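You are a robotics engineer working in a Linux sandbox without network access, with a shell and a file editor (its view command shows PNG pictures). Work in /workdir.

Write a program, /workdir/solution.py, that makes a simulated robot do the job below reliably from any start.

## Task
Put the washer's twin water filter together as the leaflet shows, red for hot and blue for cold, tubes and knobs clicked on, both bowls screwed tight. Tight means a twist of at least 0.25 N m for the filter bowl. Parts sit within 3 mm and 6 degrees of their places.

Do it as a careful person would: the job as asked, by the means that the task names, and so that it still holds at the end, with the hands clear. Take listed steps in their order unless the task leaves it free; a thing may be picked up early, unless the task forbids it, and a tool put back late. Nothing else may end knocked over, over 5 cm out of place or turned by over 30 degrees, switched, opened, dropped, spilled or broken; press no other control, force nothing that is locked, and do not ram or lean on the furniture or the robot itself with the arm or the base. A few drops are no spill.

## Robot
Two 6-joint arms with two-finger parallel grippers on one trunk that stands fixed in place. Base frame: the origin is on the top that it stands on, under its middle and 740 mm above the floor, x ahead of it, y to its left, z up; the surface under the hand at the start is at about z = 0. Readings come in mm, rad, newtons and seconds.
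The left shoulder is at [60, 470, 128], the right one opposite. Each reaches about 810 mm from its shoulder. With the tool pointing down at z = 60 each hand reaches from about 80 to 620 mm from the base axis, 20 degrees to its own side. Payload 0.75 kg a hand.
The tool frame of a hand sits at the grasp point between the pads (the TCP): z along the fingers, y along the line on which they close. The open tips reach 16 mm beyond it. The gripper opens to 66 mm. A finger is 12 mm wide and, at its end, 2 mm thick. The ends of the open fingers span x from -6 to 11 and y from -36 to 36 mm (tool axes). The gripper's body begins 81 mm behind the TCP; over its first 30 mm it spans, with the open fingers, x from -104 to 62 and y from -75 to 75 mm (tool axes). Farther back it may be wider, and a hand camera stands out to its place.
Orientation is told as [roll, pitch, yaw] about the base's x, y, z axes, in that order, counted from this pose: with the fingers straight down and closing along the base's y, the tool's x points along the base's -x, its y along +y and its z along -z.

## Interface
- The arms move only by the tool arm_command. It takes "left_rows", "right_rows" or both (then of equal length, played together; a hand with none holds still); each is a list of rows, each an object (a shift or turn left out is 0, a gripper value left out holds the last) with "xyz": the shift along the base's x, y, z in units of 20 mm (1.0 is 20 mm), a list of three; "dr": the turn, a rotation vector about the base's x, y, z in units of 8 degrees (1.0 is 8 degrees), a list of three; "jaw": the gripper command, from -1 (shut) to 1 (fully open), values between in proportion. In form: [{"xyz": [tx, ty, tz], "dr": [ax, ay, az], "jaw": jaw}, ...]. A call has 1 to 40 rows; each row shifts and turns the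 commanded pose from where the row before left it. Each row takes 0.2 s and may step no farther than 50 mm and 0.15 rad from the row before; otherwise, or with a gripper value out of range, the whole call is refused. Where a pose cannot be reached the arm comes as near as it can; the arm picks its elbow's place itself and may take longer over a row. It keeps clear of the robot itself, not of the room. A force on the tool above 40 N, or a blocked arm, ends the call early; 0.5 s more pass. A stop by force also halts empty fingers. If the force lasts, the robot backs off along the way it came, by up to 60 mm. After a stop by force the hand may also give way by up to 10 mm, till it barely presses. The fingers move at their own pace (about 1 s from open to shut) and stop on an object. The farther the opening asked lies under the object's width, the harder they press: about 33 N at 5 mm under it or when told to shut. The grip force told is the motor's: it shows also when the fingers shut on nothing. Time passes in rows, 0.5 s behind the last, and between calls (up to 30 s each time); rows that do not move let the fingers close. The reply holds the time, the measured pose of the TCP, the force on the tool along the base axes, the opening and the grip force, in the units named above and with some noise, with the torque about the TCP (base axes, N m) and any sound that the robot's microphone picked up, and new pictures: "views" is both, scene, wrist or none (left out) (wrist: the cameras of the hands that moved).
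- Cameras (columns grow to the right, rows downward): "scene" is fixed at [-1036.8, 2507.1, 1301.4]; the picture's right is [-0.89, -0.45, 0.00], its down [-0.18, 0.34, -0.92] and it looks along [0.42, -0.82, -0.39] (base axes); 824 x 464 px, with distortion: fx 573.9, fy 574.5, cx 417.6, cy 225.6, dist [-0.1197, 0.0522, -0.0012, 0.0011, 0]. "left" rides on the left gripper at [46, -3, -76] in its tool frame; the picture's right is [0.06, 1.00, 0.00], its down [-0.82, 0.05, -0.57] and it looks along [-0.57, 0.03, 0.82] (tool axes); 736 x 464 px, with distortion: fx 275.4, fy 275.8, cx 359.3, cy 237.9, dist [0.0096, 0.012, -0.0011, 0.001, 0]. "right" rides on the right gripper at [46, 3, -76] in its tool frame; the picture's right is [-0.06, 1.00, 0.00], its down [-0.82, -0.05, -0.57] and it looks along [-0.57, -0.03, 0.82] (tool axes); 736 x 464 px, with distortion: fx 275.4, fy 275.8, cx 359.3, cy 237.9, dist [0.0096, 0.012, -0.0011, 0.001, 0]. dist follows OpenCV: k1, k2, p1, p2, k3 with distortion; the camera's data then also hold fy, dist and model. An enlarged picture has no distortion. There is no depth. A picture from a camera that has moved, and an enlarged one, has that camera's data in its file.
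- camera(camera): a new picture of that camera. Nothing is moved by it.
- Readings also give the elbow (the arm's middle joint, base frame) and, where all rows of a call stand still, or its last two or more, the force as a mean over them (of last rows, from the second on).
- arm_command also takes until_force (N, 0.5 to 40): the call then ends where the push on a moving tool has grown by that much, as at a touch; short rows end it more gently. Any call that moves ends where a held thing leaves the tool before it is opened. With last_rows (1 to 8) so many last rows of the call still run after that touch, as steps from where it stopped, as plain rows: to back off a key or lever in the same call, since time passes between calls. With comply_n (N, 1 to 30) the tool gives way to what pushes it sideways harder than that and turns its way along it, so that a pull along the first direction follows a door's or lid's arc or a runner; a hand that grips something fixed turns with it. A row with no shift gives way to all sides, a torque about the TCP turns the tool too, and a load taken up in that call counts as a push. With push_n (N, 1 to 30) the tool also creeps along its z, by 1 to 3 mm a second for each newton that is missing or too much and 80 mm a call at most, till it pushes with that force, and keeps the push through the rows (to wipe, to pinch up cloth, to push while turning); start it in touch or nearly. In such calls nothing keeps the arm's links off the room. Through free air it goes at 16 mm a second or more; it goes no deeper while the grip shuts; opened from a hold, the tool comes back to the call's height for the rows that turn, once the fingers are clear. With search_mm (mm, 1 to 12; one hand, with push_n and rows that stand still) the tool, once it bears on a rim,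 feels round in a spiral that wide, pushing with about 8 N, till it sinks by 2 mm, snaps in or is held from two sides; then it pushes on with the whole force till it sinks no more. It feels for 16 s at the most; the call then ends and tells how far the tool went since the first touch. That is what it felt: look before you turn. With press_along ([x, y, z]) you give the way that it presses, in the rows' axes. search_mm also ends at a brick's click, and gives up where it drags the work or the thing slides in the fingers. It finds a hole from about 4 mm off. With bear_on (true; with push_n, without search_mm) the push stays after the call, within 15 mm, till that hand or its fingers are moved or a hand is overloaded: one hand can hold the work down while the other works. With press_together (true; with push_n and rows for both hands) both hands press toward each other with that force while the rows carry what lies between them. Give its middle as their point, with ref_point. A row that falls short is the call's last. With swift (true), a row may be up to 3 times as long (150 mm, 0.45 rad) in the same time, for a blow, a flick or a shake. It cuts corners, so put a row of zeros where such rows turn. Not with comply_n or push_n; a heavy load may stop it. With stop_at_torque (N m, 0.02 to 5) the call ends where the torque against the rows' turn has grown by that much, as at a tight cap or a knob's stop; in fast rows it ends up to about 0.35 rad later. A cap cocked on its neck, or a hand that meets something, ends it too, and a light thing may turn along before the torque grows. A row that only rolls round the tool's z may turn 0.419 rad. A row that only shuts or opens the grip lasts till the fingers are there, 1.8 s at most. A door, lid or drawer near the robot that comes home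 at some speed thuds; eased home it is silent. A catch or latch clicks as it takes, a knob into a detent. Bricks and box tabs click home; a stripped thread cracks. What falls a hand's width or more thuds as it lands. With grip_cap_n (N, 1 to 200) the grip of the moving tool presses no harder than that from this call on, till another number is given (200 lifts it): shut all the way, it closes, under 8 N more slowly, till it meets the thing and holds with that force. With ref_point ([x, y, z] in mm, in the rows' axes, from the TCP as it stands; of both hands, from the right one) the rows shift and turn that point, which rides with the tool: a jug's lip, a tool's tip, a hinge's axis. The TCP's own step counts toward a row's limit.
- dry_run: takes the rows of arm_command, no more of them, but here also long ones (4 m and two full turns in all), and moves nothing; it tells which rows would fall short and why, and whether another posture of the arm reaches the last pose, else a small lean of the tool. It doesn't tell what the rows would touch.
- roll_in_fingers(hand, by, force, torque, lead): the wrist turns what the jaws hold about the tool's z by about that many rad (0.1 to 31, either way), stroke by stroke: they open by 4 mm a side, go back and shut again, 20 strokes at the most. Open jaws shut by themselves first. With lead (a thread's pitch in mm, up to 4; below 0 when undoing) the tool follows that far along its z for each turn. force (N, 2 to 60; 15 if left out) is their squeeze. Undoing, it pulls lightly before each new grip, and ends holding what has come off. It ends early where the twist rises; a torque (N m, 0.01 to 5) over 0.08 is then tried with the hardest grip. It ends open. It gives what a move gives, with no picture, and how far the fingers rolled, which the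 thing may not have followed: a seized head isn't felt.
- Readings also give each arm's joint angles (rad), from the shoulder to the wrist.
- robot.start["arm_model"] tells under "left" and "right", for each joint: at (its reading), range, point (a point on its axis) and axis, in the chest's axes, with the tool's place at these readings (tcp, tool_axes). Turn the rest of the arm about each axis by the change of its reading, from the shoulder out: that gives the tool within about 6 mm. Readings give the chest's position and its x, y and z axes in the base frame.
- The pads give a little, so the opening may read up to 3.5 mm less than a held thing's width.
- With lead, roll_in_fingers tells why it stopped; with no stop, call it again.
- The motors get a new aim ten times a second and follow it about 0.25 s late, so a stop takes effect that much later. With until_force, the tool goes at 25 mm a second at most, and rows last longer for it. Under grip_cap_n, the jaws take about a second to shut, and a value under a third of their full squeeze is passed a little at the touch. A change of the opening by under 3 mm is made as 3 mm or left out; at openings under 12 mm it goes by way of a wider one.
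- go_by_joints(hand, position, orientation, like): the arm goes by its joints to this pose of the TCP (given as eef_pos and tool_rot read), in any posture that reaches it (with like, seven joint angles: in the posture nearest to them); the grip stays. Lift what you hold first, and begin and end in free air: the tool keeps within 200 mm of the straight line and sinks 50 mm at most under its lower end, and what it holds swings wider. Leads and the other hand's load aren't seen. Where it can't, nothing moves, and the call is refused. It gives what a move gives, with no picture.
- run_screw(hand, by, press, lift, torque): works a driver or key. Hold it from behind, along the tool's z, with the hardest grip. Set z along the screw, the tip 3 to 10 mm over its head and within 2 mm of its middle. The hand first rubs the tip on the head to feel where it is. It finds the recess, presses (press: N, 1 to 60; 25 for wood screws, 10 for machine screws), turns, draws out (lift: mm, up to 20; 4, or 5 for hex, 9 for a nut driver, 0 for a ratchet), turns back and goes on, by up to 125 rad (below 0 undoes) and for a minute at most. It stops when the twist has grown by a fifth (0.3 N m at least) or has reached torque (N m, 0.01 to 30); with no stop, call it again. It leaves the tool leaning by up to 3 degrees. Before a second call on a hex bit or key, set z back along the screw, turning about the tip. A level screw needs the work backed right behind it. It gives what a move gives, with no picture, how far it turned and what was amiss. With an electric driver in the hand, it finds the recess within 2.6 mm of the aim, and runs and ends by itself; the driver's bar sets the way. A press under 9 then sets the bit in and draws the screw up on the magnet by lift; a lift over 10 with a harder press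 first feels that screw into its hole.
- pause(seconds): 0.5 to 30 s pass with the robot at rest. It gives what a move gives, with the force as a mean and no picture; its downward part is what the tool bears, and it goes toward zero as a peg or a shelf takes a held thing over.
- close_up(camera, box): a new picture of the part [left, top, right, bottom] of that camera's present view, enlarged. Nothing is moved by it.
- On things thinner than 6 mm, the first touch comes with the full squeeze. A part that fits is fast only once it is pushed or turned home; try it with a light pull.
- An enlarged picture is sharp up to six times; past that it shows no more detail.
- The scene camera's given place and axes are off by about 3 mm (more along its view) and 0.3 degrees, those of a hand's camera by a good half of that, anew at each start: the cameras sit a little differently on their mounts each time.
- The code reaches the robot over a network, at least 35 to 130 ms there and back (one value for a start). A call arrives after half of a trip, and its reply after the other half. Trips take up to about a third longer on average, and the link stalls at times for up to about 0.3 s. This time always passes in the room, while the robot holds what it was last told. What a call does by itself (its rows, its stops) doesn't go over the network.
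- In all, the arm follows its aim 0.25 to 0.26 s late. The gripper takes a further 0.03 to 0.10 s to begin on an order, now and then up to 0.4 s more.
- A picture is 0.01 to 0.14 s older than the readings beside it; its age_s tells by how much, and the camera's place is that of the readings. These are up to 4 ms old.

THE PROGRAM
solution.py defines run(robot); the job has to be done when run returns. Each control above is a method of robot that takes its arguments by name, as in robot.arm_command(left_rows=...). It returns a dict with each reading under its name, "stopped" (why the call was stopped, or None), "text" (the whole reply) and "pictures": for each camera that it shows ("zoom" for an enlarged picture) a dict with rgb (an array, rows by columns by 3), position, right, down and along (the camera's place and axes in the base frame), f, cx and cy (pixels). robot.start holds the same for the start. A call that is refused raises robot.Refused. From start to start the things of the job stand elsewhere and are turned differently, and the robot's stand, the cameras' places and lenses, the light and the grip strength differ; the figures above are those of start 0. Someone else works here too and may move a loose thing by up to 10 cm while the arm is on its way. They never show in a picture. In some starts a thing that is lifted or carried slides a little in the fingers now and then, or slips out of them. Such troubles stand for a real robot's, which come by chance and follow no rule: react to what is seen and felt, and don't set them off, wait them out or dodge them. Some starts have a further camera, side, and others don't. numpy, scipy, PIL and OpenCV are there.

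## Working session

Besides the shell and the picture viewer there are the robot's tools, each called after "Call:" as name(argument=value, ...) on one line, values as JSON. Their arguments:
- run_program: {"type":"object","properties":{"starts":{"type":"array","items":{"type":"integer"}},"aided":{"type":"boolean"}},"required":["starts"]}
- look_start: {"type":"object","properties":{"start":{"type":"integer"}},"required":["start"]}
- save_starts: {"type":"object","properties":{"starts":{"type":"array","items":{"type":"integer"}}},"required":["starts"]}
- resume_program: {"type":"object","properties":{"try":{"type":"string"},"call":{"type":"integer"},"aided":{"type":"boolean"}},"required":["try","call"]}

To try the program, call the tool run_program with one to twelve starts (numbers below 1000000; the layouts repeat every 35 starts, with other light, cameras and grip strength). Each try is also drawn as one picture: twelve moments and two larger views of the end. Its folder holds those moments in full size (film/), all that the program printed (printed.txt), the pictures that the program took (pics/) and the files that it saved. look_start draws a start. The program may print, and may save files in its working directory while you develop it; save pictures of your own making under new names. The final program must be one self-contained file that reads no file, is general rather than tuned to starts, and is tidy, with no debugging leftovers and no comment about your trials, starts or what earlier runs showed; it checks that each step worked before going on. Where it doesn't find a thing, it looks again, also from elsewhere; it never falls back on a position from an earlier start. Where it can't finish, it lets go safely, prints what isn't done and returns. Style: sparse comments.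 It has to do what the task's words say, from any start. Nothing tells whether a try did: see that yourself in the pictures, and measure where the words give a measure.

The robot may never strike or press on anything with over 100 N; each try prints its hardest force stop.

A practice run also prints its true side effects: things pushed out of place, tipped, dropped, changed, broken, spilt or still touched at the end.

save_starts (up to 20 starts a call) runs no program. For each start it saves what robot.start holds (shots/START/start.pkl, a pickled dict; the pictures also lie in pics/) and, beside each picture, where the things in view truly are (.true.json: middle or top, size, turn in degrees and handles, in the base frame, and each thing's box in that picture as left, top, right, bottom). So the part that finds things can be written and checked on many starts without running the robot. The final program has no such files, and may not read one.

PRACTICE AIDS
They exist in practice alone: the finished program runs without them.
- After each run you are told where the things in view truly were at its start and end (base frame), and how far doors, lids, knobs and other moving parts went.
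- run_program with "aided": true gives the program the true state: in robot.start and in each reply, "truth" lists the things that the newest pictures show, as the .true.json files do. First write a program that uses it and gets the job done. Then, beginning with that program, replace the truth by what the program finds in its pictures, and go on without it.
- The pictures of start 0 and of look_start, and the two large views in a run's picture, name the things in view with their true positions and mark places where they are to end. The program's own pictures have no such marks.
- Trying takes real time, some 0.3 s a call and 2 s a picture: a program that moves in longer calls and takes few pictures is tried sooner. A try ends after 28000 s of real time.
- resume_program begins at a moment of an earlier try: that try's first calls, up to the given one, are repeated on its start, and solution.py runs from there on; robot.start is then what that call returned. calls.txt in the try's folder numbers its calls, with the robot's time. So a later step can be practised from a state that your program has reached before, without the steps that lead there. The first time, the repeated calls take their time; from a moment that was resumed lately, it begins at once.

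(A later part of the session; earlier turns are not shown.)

```bash
cd /workdir; mkdir -p dev; cat > dev/mont.py <<'E'
import sys,cv2,numpy as np
def mont(files,out,cols=3,w=None,labels=None):
    ims=[]
    for i,f in enumerate(files):
        im=cv2.imread(f) if isinstance(f,str) else f
        if im is None: im=np.zeros((100,100,3),np.uint8)
        if w: im=cv2.resize(im,(w,int(im.shape[0]*w/im.shape[1])),interpolation=cv2.INTER_AREA if w<im.shape[1] else cv2.INTER_CUBIC)
        im=im.copy()
        lab=labels[i] if labels else (f[-40:] if isinstance(f,str) else str(i))
        cv2.putText(im,lab,(3,12),0,0.42,(0,0,0),3);cv2.putText(im,lab,(3,12),0,0.42,(0,255,255),1)
        ims.append(im)
    H=max(i.shape[0] for i in ims);W=max(i.shape[1] for i in ims)
    rows=(len(ims)+cols-1)//cols
    M=np.zeros((rows*H,cols*W,3),np.uint8)
    for k,im in enumerate(ims):
        r,c=divmod(k,cols);M[r*H:r*H+im.shape[0],c*W:c*W+im.shape[1]]=im
    cv2.imwrite(out,M)
if __name__=='__main__':
    mont(sys.argv[4:],sys.argv[1],int(sys.argv[2]),int(sys.argv[3]) or None)
E
python3 dev/mont.py dev/m.png 4 480 $(for i in $(seq 0 19); do echo shots/$i/pics/000_scene.png; done)
python3 dev/mont.py dev/m2.png 4 480 $(for i in $(seq 0 19); do echo shots/$i/pics/000_left.png; done)
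```

```text
(no output)
```

View /workdir/dev/m.png

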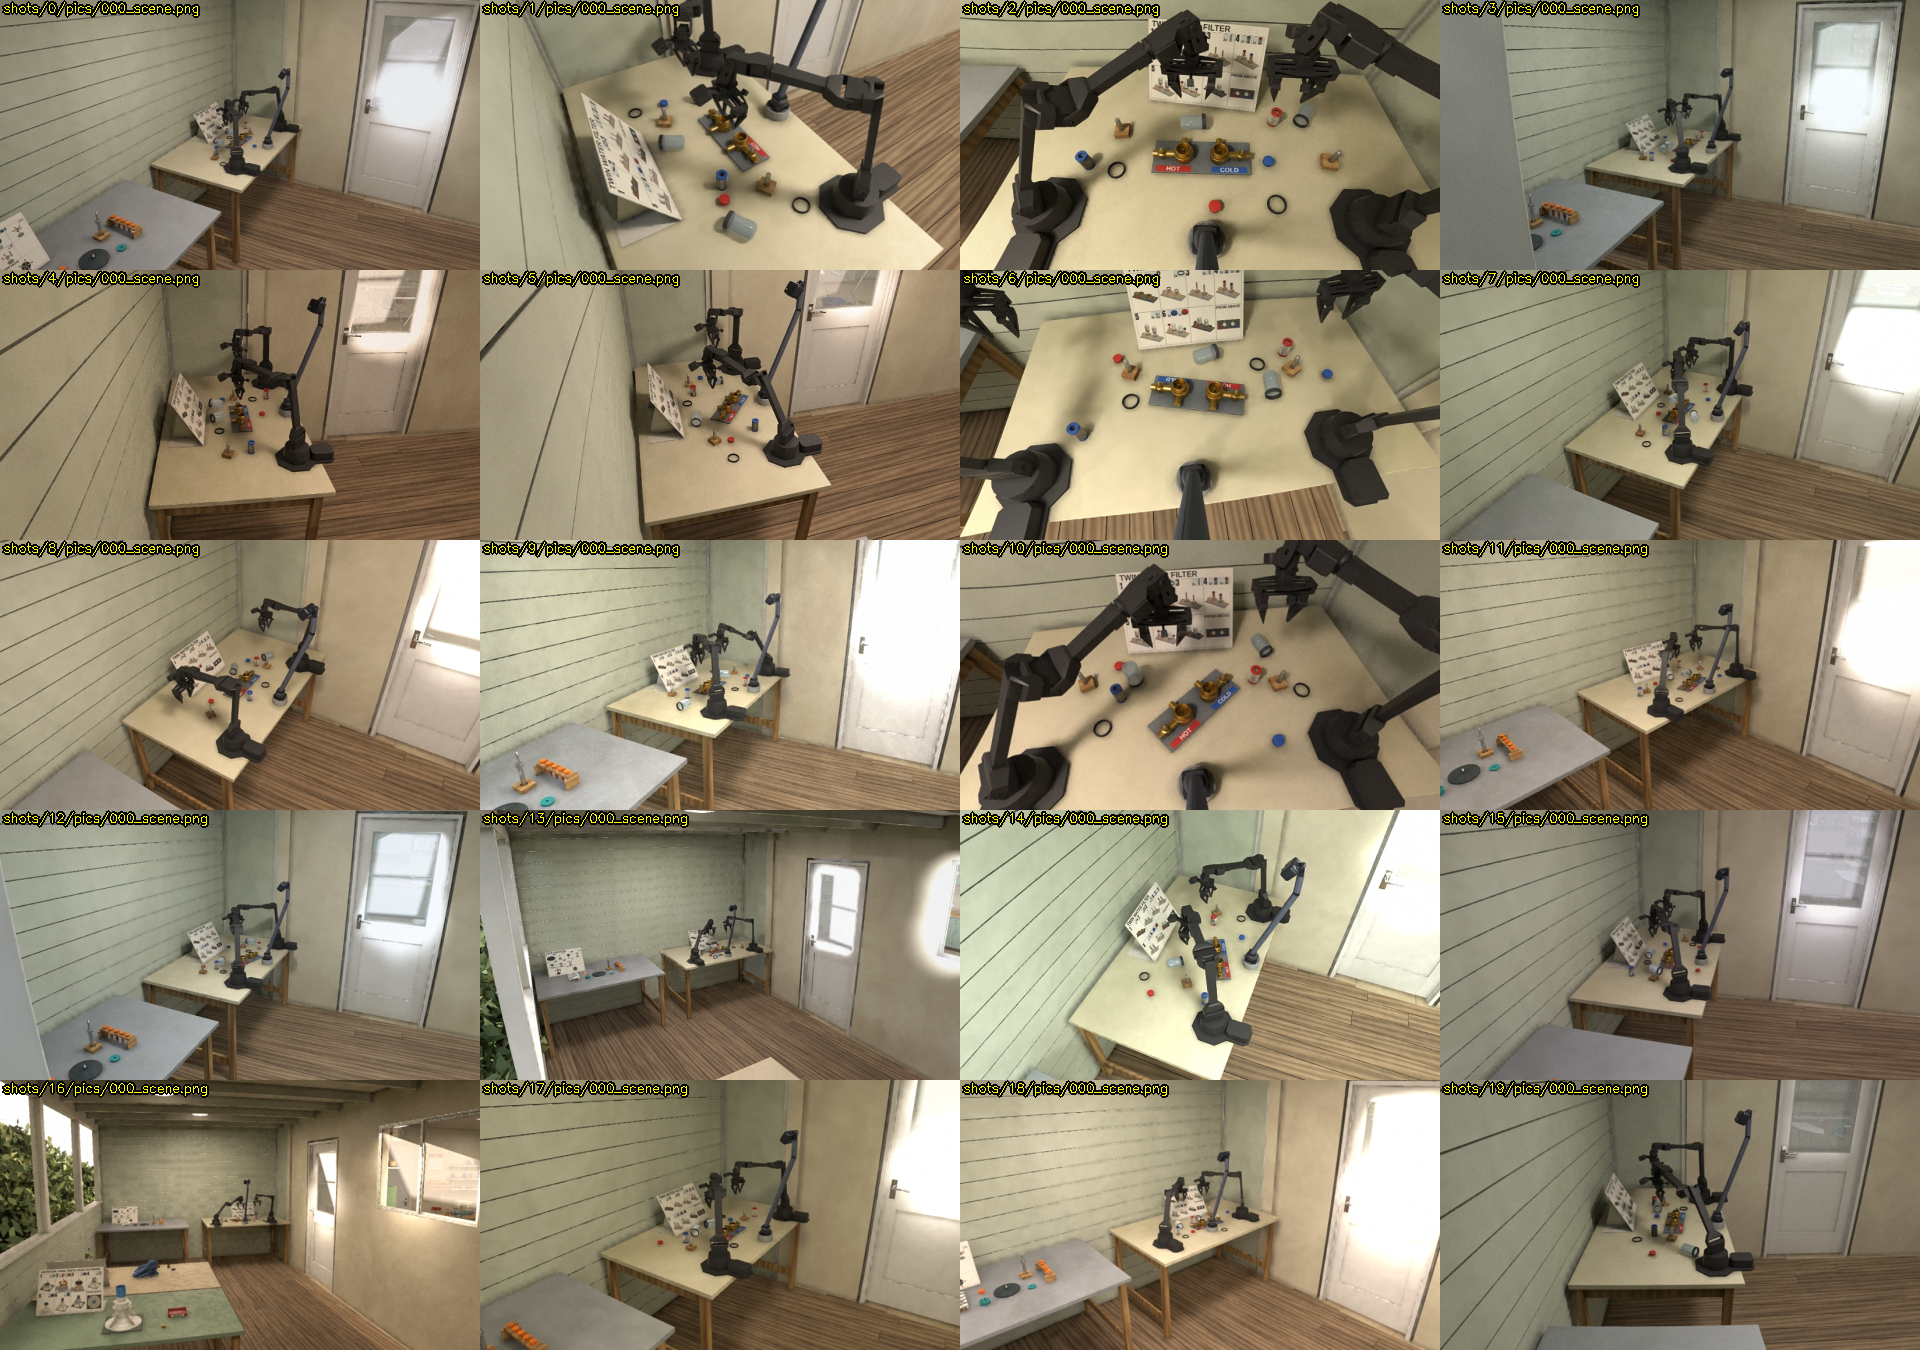

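View /workdir/dev/m2.png

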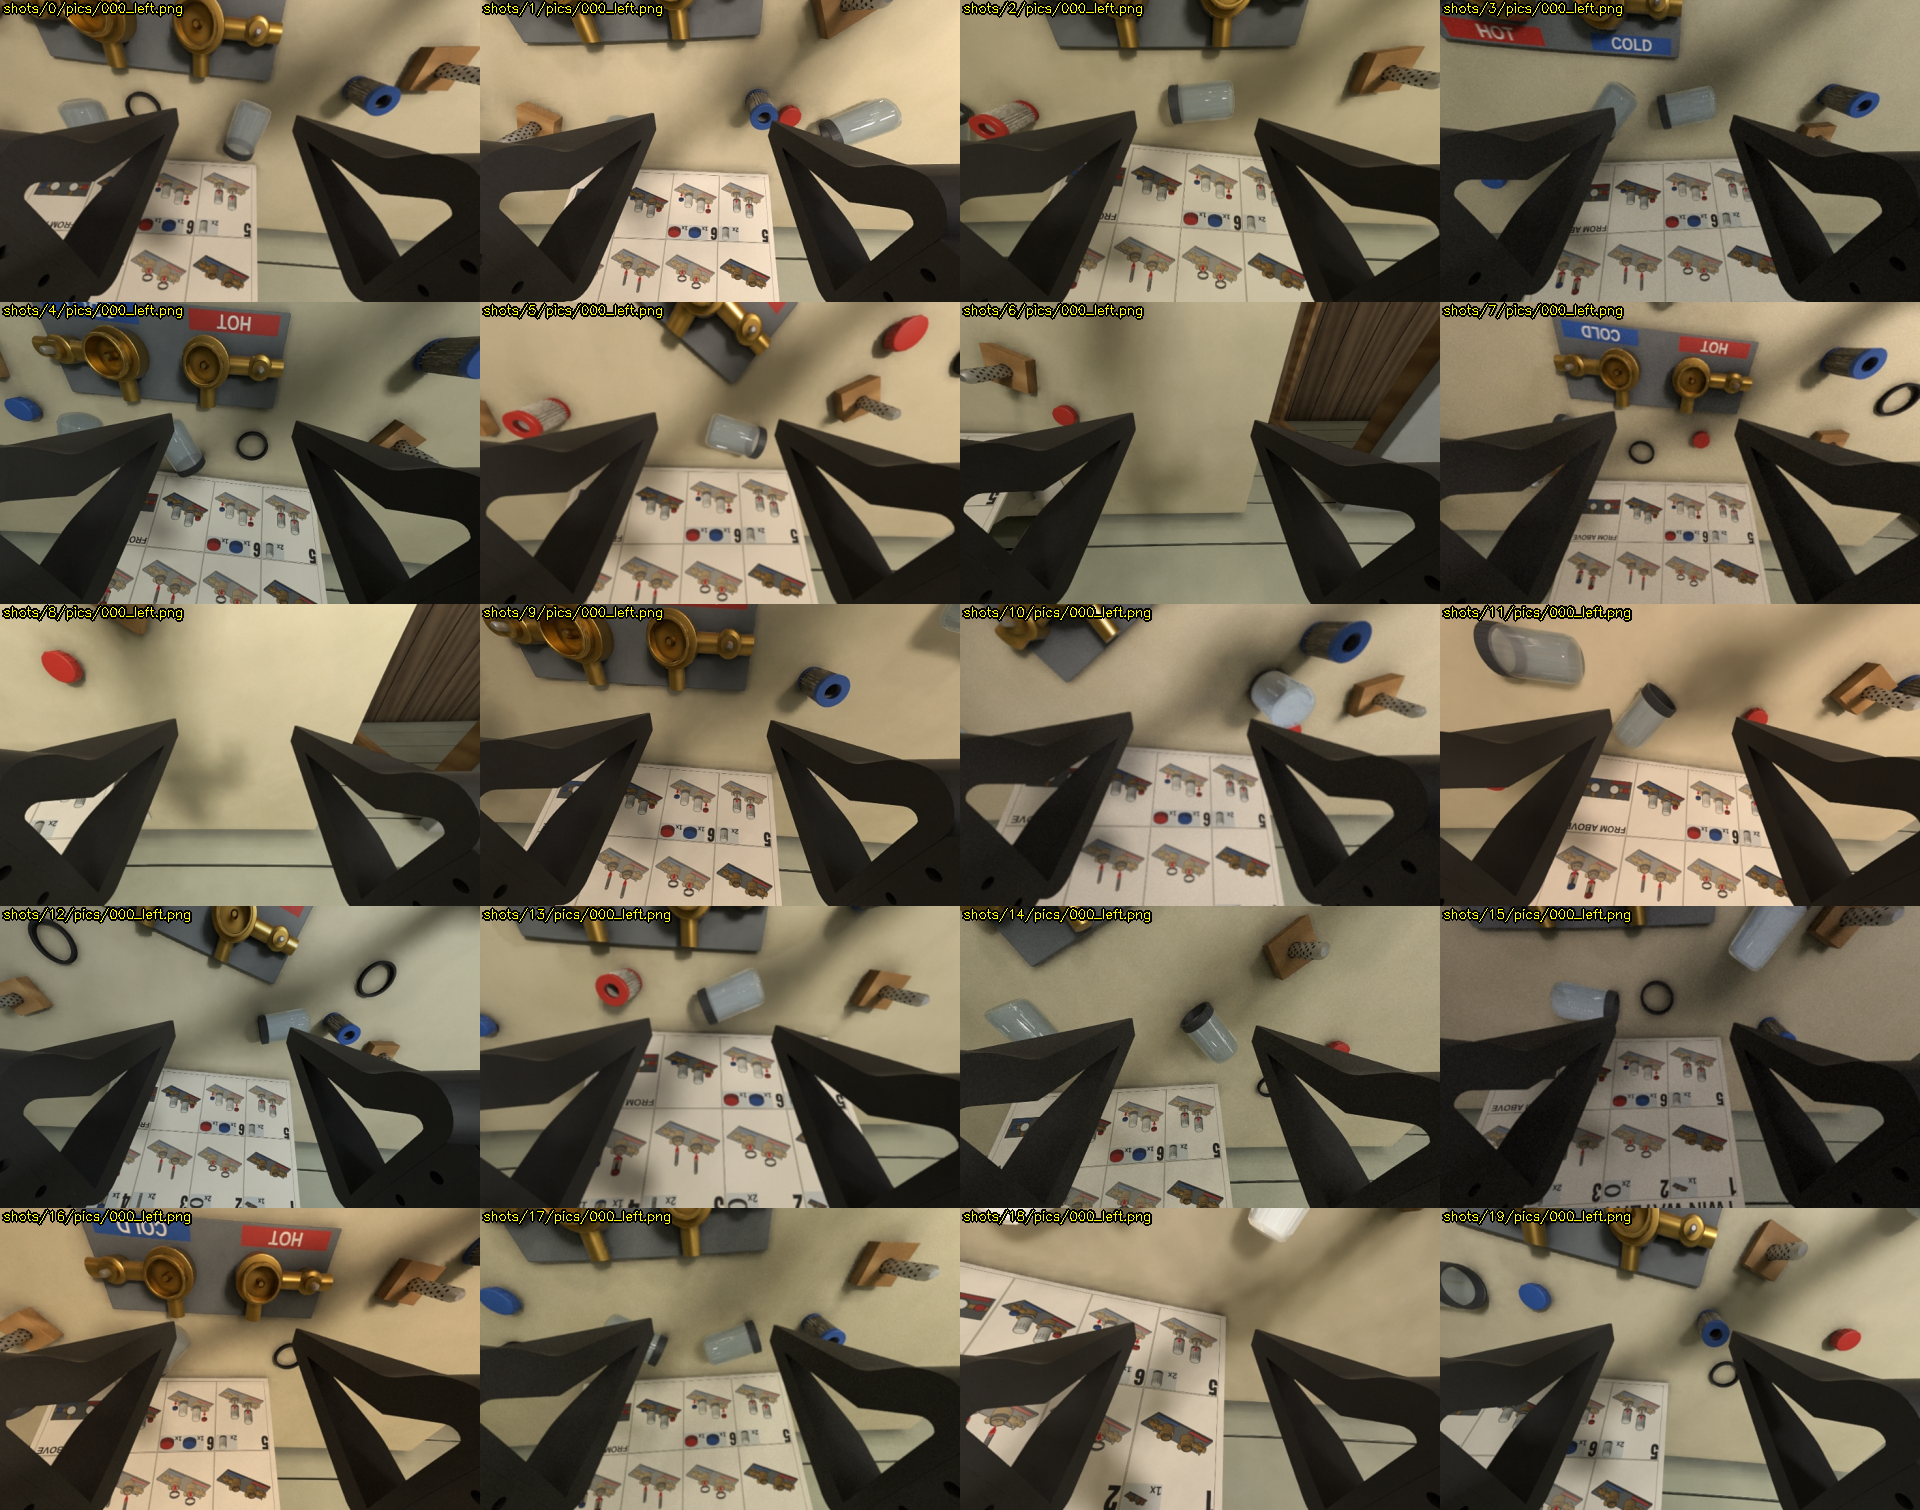

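```bash
cd /workdir; cat shots/6/pics/000_scene.true.json | python3 -c "
import json,sys
for t in json.load(sys.stdin)['things']: print(t['name'],t.get('box'))"; cat shots/8/pics/000_scene.json
cat > solution.py <<'E'
import numpy as np, cv2, json
def run(robot):
    print({k:v for k,v in robot.start.items() if k not in('pictures','text','arm_model')})
    print([a for a in dir(robot)])
    r=robot.close_up(camera='scene',box=[280,0,500,140])
    print(r['text'])
    print({k:{a:b for a,b in v.items() if a!='rgb'} for k,v in r['pictures'].items()})
    r=robot.close_up(camera='scene',box=[315,165,505,265])
    r=robot.close_up(camera='scene',box=[470,100,610,230])
    r=robot.close_up(camera='scene',box=[215,130,335,250])
E
```

```text
filter manifold [323, 181, 488, 250]
bowl seal [278, 212, 307, 240]
red cartridge [545, 116, 573, 150]
bowl seal [497, 150, 524, 173]
blue cartridge [182, 262, 222, 295]
strainer tube [280, 153, 296, 177]
filter bowl [399, 126, 446, 163]
red valve knob [262, 144, 280, 160]
strainer tube [567, 146, 585, 171]
filter bowl [518, 172, 553, 223]
blue valve knob [621, 170, 641, 187]
holder block [550, 154, 587, 187]
holder block [276, 162, 310, 191]
{"position": [-659.3, 1552.7, 1480.4], "right": [-0.8543, -0.5198, 0.0], "down": [-0.3061, 0.5032, -0.8082], "along": [0.4201, -0.6904, -0.589], "f": 573.9, "cx": 417.6, "cy": 225.6, "fy": 574.5, "dist": [-0.1197, 0.0522, -0.0012, 0.0011, 0], "model": "radial", "age_s": 0.104}
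```

Call:
run_program(starts=[6], aided=true)

```text
start 6: the program ran to its end; ended at 0 s after 4 calls; force stops 0; side effects: none; picture: runs/004_start6/film.png
truly, at the start (base frame, mm): filter manifold middle [283.0, -42.0, 31.0], turned 75.0 degrees; bowl seal middle [287.0, 189.0, 5.0], turned -132.0 degrees; red cartridge middle [431.0, -400.0, 34.0], turned 107.0 degrees; bowl seal middle [388.0, -283.0, 5.0], turned -31.0 degrees; blue cartridge middle [180.0, 344.0, 34.0], turned -144.0 degrees; strainer tube middle [405.0, 190.0, 42.0], turned -112.0 degrees; filter bowl middle [439.0, -92.0, 28.0], turned -165.0 degrees; red valve knob middle [478.0, 243.0, 11.0], turned -80.0 degrees; strainer tube middle [345.0, -403.0, 42.0], turned -60.0 degrees; filter bowl middle [278.0, -300.0, 28.0], turned 82.0 degrees; blue valve knob middle [305.0, -534.0, 11.0], turned 89.0 degrees; holder block middle [345.0, -403.0, 11.0], turned -60.0 degrees; holder block middle [405.0, 190.0, 11.0], turned -112.0 degrees
truly, at the end (base frame, mm): filter manifold middle [283.0, -42.0, 31.0], turned 75.0 degrees; bowl seal middle [287.0, 189.0, 5.0], turned -132.0 degrees; red cartridge middle [431.0, -400.0, 34.0], turned 107.0 degrees; bowl seal middle [388.0, -283.0, 5.0], turned -31.0 degrees; blue cartridge middle [180.0, 344.0, 34.0], turned -144.0 degrees; strainer tube middle [405.0, 190.0, 42.0], turned -112.0 degrees; filter bowl middle [439.0, -92.0, 28.0], turned -165.0 degrees; red valve knob middle [478.0, 243.0, 11.0], turned -80.0 degrees; strainer tube middle [345.0, -403.0, 42.0], turned -60.0 degrees; filter bowl middle [278.0, -300.0, 28.0], turned 82.0 degrees; blue valve knob middle [305.0, -534.0, 11.0], turned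 89.0 degrees; holder block middle [345.0, -403.0, 11.0], turned -60.0 degrees; holder block middle [405.0, 190.0, 11.0], turned -112.0 degrees
, 31.0], 'size': [320.0, 120.0, 61.0], 'yaw': 75.0, 'tilt': 0, 'foot_top_z': [0.0, 61.0]}, {'name': 'bowl seal', 'centre': [287.0, 189.0, 5.0], 'size': [58.0, 57.0, 9.0], 'yaw': -132.0, 'tilt': 0, 'foot_top_z': [0.0, 9.0]}, {'name': 'red cartridge', 'centre': [431.0, -400.0, 34.0], 'size': [38.0, 38.0, 68.0], 'yaw': 107.0, 'tilt': 0, 'foot_top_z': [0.0, 68.0]}, {'name': 'bowl seal', 'centre': [388.0, -283.0, 5.0], 'size': [58.0, 57.0, 9.0], 'yaw': -31.0, 'tilt': 0, 'foot_top_z': [0.0, 9.0]}, {'name': 'blue cartridge', 'centre': [180.0, 344.0, 34.0], 'size': [38.0, 38.0, 68.0], 'yaw': -144.0, 'tilt': 0, 'foot_top_z': [0.0, 68.0]}, {'name': 'strainer tube', 'centre': [405.0, 190.0, 42.0], 'size': [16.0, 16.0, 84.0], 'yaw': -112.0, 'tilt': 0, 'foot_top_z': [0.0, 84.0]}, {'name': 'filter bowl', 'centre': [439.0, -92.0, 28.0], 'size': [57.0, 55.0, 91.0], 'yaw': -165.0, 'tilt': 90, 'foot_top_z': [0.0, 55.0]}, {'name': 'red valve knob', 'centre': [478.0, 243.0, 11.0], 'size': [36.0, 36.0, 21.0], 'yaw': -80.0, 'tilt': 0, 'foot_top_z': [0.0, 21.0]}, {'name': 'strainer tube', 'centre': [345.0, -403.0, 42.0], 'size': [16.0, 16.0, 84.0], 'yaw': -60.0, 'tilt': 0, 'foot_top_z': [0.0, 84.0]}, {'name': 'filter bowl', 'centre': [278.0, -300.0, 28.0], 'size': [57.0, 55.0, 91.0], 'yaw': 82.0, 'tilt': 90, 'foot_top_z': [0.0, 55.0]}, {'name': 'blue valve knob', 'centre': [305.0, -534.0, 11.0], 'size': [36.0, 36.0, 21.0], 'yaw': 89.0, 'tilt': 0, 'foot_top_z': [0.0, 21.0]}, {'name': 'holder block', 'centre': [345.0, -403.0, 11.0], 'size': [52.0, 52.0, 22.0], 'yaw': -60.0, 'tilt': 0, 'foot_top_z': [0.0, 22.0]}, {'name': 'holder block', 'centre': [405.0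, 190.0, 11.0], 'size': [52.0, 52.0, 22.0], 'yaw': -112.0, 'tilt': 0, 'foot_top_z': [0.0, 22.0]}]}
['Refused', '__class__', '__delattr__', '__dict__', '__dir__', '__doc__', '__eq__', '__firstlineno__', '__format__', '__ge__', '__getattr__', '__getattribute__', '__getstate__', '__gt__', '__hash__', '__init__', '__init_subclass__', '__le__', '__lt__', '__module__', '__ne__', '__new__', '__reduce__', '__reduce_ex__', '__repr__', '__setattr__', '__sizeof__', '__static_attributes__', '__str__', '__subclasshook__', '__weakref__', '_answer', '_n', 'start']
3.05 times; it has an f, cx and cy of its own
{'zoom': {'position': array([-95.2,  -8.3, 650.3]), 'right': array([-0.1275, -0.9918,  0.    ]), 'down': array([-0.8685,  0.1117, -0.4829]), 'along': array([ 0.479 , -0.0616, -0.8757]), 'f': 1128.8, 'cx': 502.4, 'cy': 722.0, 'age_s': 0.029}}
```

```bash
cd /workdir; ls -R runs/004_start6; cat runs/004_start6/calls.txt; python3 dev/mont.py dev/m.png 2 0 runs/004_start6/pics/*zoom*.png
```

```text
runs/004_start6:
calls.txt
film
film.png
pics
printed.txt
solution.py

runs/004_start6/film:
00_0s.png
01_0s.png
02_0s.png
03_0s.png
04_0s.png
05_0s.png
06_0s.png
07_0s.png
08_0s.png
09_0s.png
10_0s.png
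11_0s.png

runs/004_start6/pics:
000_left.json
000_left.png
000_right.json
000_right.png
000_scene.json
000_scene.png
001_zoom.json
001_zoom.png
002_zoom.json
002_zoom.png
003_zoom.json
003_zoom.png
004_zoom.json
004_zoom.png
1 0.1 s close_up
2 0.1 s close_up
3 0.2 s close_up
4 0.2 s close_up
```

View /workdir/dev/m.png

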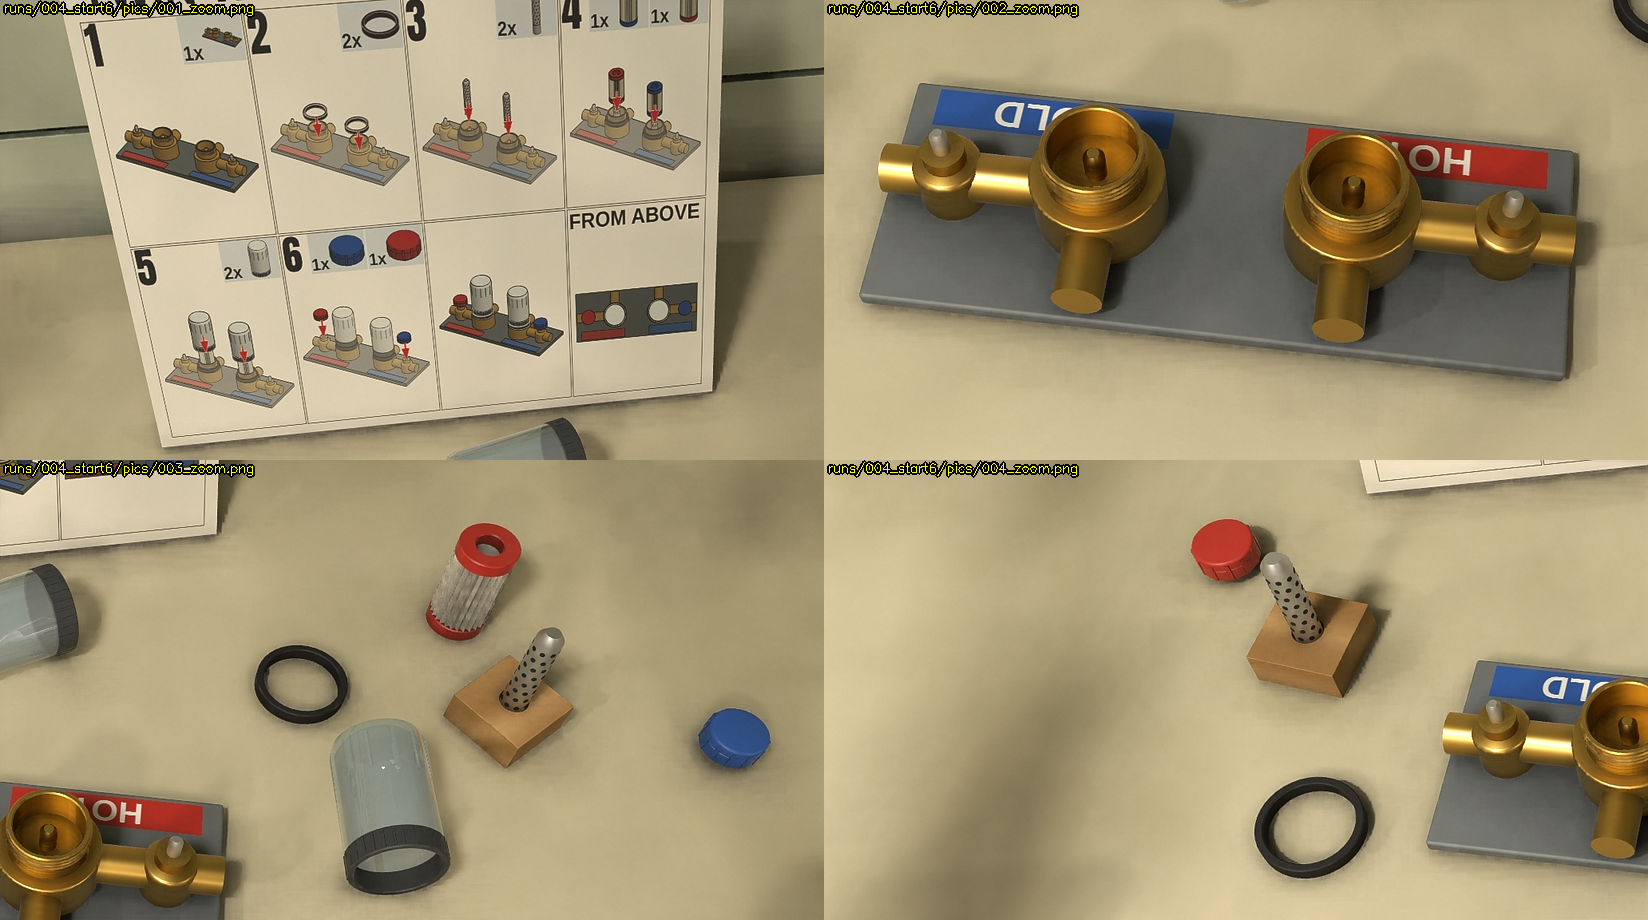

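View /workdir/runs/004_start6/film.png

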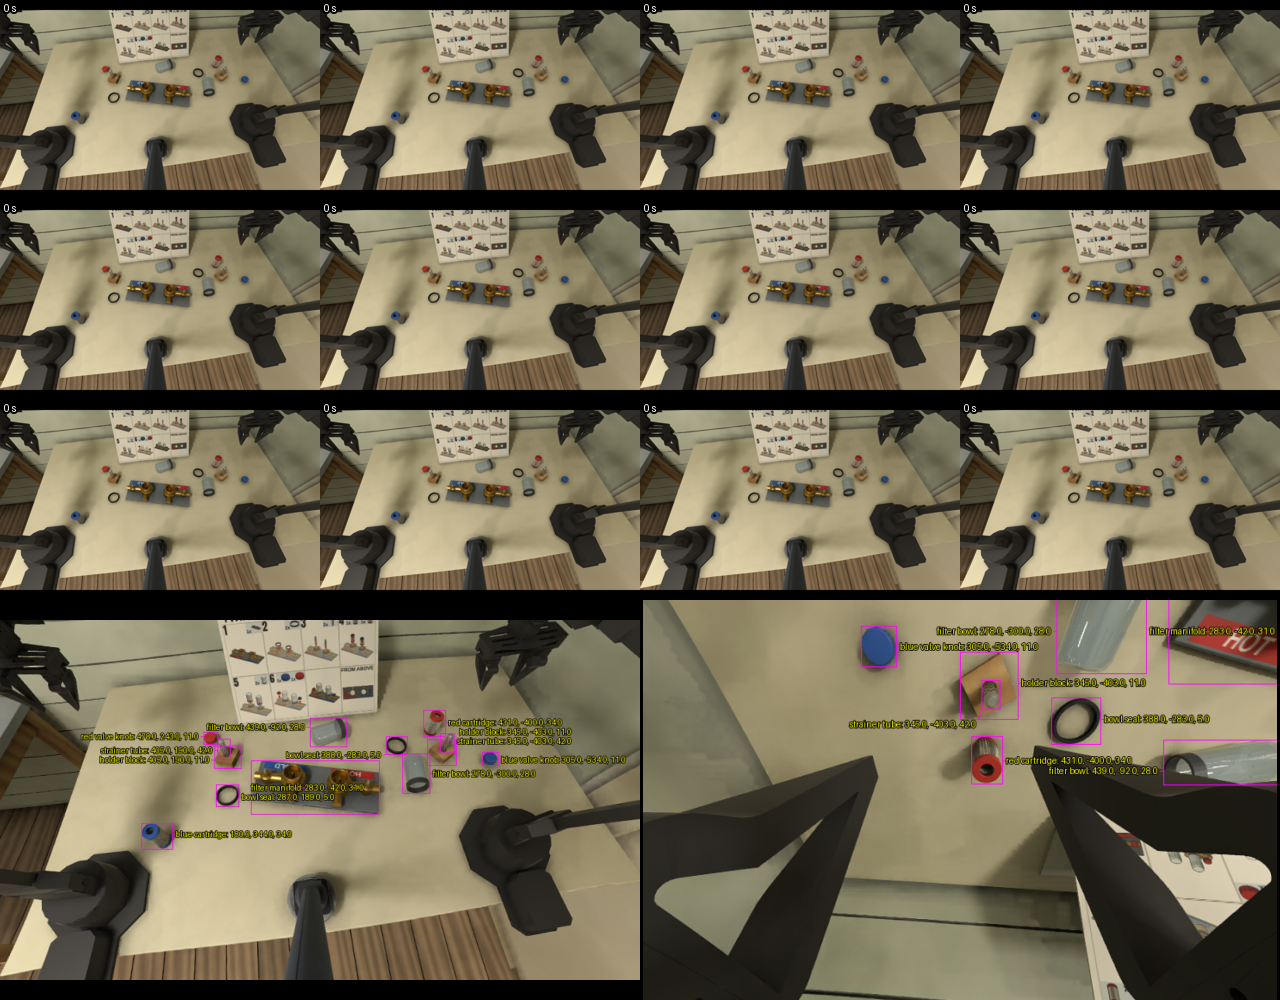

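```bash
cd /workdir; cat > dev/base.py <<'E'
import numpy as np, cv2, json, pickle, time, os
from scipy.spatial.transform import Rotation as Rot
R0=np.diag([-1.,1,-1])
def rv(v): return Rot.from_rotvec(v).as_matrix()
def lg(R): return Rot.from_matrix(R).as_rotvec()
def pose(r,h): return np.array(r[h+'_eef_pos'],float), Rot.from_euler('xyz',r[h+'_tool_rot']).as_matrix()@R0
class Log:
    def __init__(s,robot):
        s.r=robot; s.log=[]; s.start=robot.start; s.Refused=robot.Refused; s.add('start',{},robot.start); s.last=robot.start
    def add(s,n,a,r):
        d={k:v for k,v in r.items() if k!='pictures'}
        d['pictures']={c:{k:v for k,v in p.items() if k!='rgb'} for c,p in r.get('pictures',{}).items()}
        s.log.append((n,a,d))
    def save(s): pickle.dump(s.log,open('log.pkl','wb'))
    def __getattr__(s,n):
        def f(**a):
            r=getattr(s.r,n)(**a); s.add(n,a,r)
            if 'left_eef_pos' in r: s.last=r
            return r
        return f
def rows_to(p0,R0_,p1,R1,step=40,astep=0.14,jaw=None):
    d=np.array(p1)-p0; w=lg(R1@R0_.T)
    n=max(1,int(np.ceil(max(np.linalg.norm(d)/step,np.linalg.norm(w)/astep))))
    row={'xyz':list(d/n/20),'dr':list(np.degrees(w)/n/8)}
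    if jaw is not None: row['jaw']=jaw
    return [dict(row) for _ in range(n)]
def ori(yaw=0,pitch=0,roll=0): return Rot.from_euler('xyz',[roll,pitch,yaw],degrees=True).as_matrix()@R0
np.set_printoptions(precision=2,suppress=True,linewidth=200)
E
cat > dev/e1.py <<'E'
def run(robot):
    print(os.getcwd(), os.path.exists('/workdir/dev'))
    rb=Log(robot); t0=time.time()
    cmd={h:pose(rb.start,h) for h in('left','right')}
    def show(tag,h):
        r=rb.last; p,R=pose(r,h)
        print(tag,'t',r['clock'],'real %.1f'%(time.time()-t0),'dp',p-cmd[h][0],'dr',np.degrees(lg(R@cmd[h][1].T)),'F',r[h+'_force'],r[h+'_wrist_torque'],r['stopped'])
    def go(h,p,R,views=None,**k):
        rows=rows_to(*cmd[h],p,R,**k); cmd[h]=(np.array(p,float),R)
        a={h+'_rows':rows}
        if views: a['views']=views
        return rb.arm_command(**a)
    h='left'
    for i in range(3):
        r=rb.arm_command(left_rows=[{}]); show('zero',h)
    print(r['text'])
    go('right',[250,-380,250],ori()); show('r','right')
    go(h,[300,100,200],ori()); show('go',h)
    for i in range(2):
        r=rb.arm_command(left_rows=[{}]*3); show('zero',h)
    for ax in range(3):
        for sg in (1,1,1,1,1,-1,-1,-1,-1,-1,-1,-1,1,1):
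            p=cmd[h][0].copy(); p[ax]+=sg*1.0
            go(h,p,cmd[h][1]); show('step%d %d'%(ax,sg),h)
    for p,o in [([300,90,150],(0,0)),([280,90,110],(0,0)),([260,40,150],(0,0)),([280,30,200],(0,20)),([300,100,200],(-50,0)),([300,120,150],(-90,0)),([300,90,130],(-90,-30)),([250,30,250],(0,30))]:
        r=go(h,p,ori(*o),views='wrist'); show('view',h)
    print(r['text'])
    rb.save()
E
cat dev/base.py dev/e1.py > solution.py
```

```text
(no output)
```

Call:
run_program(starts=[4], aided=true)

```text
start 4: the program ran to its end; ended at 52 s after 57 calls; force stops 0; side effects: none; picture: runs/005_start4/film.png
truly, at the start (base frame, mm): filter manifold middle [305.0, 30.0, 31.0], turned -90.0 degrees; bowl seal middle [439.0, 166.0, 5.0], turned 120.0 degrees; red cartridge middle [95.0, -229.0, 34.0], turned -111.0 degrees; bowl seal middle [193.0, -219.0, 5.0], turned 91.0 degrees; blue cartridge middle [281.0, 387.0, 34.0], turned 42.0 degrees; strainer tube middle [404.0, 403.0, 42.0], turned -116.0 degrees; filter bowl middle [440.0, 37.0, 28.0], turned -64.0 degrees; red valve knob middle [161.0, 4.0, 11.0], turned 175.0 degrees; strainer tube middle [322.0, -241.0, 42.0], turned -104.0 degrees; filter bowl middle [444.0, -134.0, 28.0], turned -111.0 degrees; blue valve knob middle [400.0, -218.0, 11.0], turned -88.0 degrees; holder block middle [322.0, -241.0, 11.0], turned -104.0 degrees; leaflet middle [618.0, 94.0, 133.0], turned -93.0 degrees; holder block middle [404.0, 403.0, 11.0], turned -116.0 degrees
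truly, at the end (base frame, mm): filter manifold middle [305.0, 30.0, 31.0], turned -90.0 degrees; bowl seal middle [439.0, 166.0, 5.0], turned 120.0 degrees; red cartridge middle [95.0, -229.0, 34.0], turned -111.0 degrees; bowl seal middle [193.0, -219.0, 5.0], turned 91.0 degrees; blue cartridge middle [281.0, 387.0, 34.0], turned 42.0 degrees; strainer tube middle [404.0, 403.0, 42.0], turned -116.0 degrees; filter bowl middle [440.0, 37.0, 28.0], turned -64.0 degrees; red valve knob middle [161.0, 4.0, 11.0], turned 175.0 degrees; strainer tube middle [322.0, -241.0, 42.0], turned -104.0 degrees; filter bowl middle [444.0, -134.0, 28.0], turned -111.0 degrees; blue valve knob middle [400.0, -218.0, 11.0], turned -88.0 degrees; holder block middle [322.0, -241.0, 11.0], turned -104.0 degrees; leaflet middle [618.0, 94.0, 133.0], turned -93.0 degrees
4.1 real 28.1 dp [-0.3  0.4  1. ] dr [ 0.34  0.11 -0.23] F [1.8, -1.2, 1.6] [0.1, 0.13, -0.03] None
step2 -1 t 34.9 real 28.5 dp [-0.1  0.1  2. ] dr [ 0.23 -0.   -0.23] F [1.7, -0.7, 2.3] [0.13, 0.11, 0.02] None
step2 -1 t 35.8 real 29.1 dp [-0.3  0.1 -0.5] dr [ 0.34  0.11 -0.23] F [2.1, -3.0, 1.8] [0.14, 0.11, -0.01] None
step2 -1 t 36.5 real 29.6 dp [-0.3  0.1  0.5] dr [ 0.34  0.11 -0.23] F [-0.4, 0.9, 0.4] [0.06, 0.07, 0.03] None
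step2 -1 t 37.3 real 30.1 dp [ 0.3 -0.1  1. ] dr [ 0.23 -0.   -0.23] F [1.3, -3.7, 2.7] [0.17, 0.11, -0.01] None
step2 -1 t 38.1 real 30.8 dp [ 0.1 -0.3  0.8] dr [ 0.11 -0.   -0.23] F [2.8, -2.0, 1.8] [0.14, 0.13, 0.0] None
step2 1 t 38.8 real 31.7 dp [ 0.1 -0.3 -0.3] dr [ 0.11 -0.   -0.23] F [0.5, 0.1, 0.4] [0.03, 0.02, -0.03] None
step2 1 t 39.6 real 32.3 dp [ 0.   0.  -1.3] dr [ 0.17 -0.   -0.23] F [-1.7, 2.9, -2.8] [-0.13, -0.1, 0.02] None
view t 40.6 real 34.2 dp [0.  2.5 5.8] dr [-0.17 -0.17 -0.23] F [-0.3, 0.7, 2.0] [0.11, 0.12, -0.04] None
view t 41.6 real 35.8 dp [-0.7  2.3  3. ] dr [ 0.06 -0.   -0.17] F [1.2, -3.1, 1.3] [0.13, 0.14, 0.04] None
view t 42.5 real 37.2 dp [-1.8  2.2 -1.3] dr [ 0.06 -0.11 -0.4 ] F [-2.2, 5.5, -1.9] [-0.11, -0.01, 0.0] None
view t 43.7 real 38.8 dp [ 2.   0.8 -1.9] dr [ 0.22 -0.58  0.5 ] F [-5.2, 7.4, -3.5] [-0.07, -0.11, 0.02] None
view t 45.8 real 41.5 dp [ 0.2 -1.4 -6.4] dr [0.57 1.37 0.1 ] F [3.8, -7.7, 1.7] [0.13, 0.1, 0.03] None
view t 47.5 real 43.5 dp [ 0.2  0.3 -4.9] dr [0.8  1.78 0.23] F [3.9, -6.6, 1.1] [0.1, 0.09, -0.02] None
view t 48.9 real 45.3 dp [-0.4  1.4 -5.1] dr [ 1.18  1.75 -0.71] F [4.2, -4.8, 0.1] [0.1, 0.02, -0.06] None
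view t 52.2 real 48.8 dp [1.3 0.6 0.2] dr [-1.06 -1.11 -0.67] F [-6.0, 7.0, -3.3] [-0.11, -0.12, 0.1] None
clock: 52.2
left_eef_pos: [251.3, 30.6, 250.2]
left_tool_rot: [-0.021, 0.504, -0.022]
left_force: [-6.0, 7.0, -3.3]
left_wrist_torque: [-0.11, -0.12, 0.1]
left_grip_width: 65.9
left_grasp_force: 0.0
left_joint angles: [0.988, 0.747, 0.0, 0.422, 0.527, 2.189, 1.234]
left_elbow: [196.0, 263.1, 308.0]
right_eef_pos: [250.2, -380.0, 253.5]
right_tool_rot: [0.009, 0.004, 0.0]
right_force: [0.0, 0.2, 0.2]
right_wrist_torque: [-0.04, 0.0, -0.02]
right_grip_width: 65.9
right_grasp_force: 0.0
right_joint angles: [0.433, -0.489, 0.0, 1.951, 0.009, 1.679, 0.433]
right_elbow: [-19.9, -506.9, 421.0]
left joints allow a turn about the tool's z of: [4.189, -1.745]
chest position: [0.1, 0.0, 127.9]
chest axes: [[1.0, 0.0, 0.0], [0.0, 1.0, 0.0], [0.0, 0.0, 1.0]]
```

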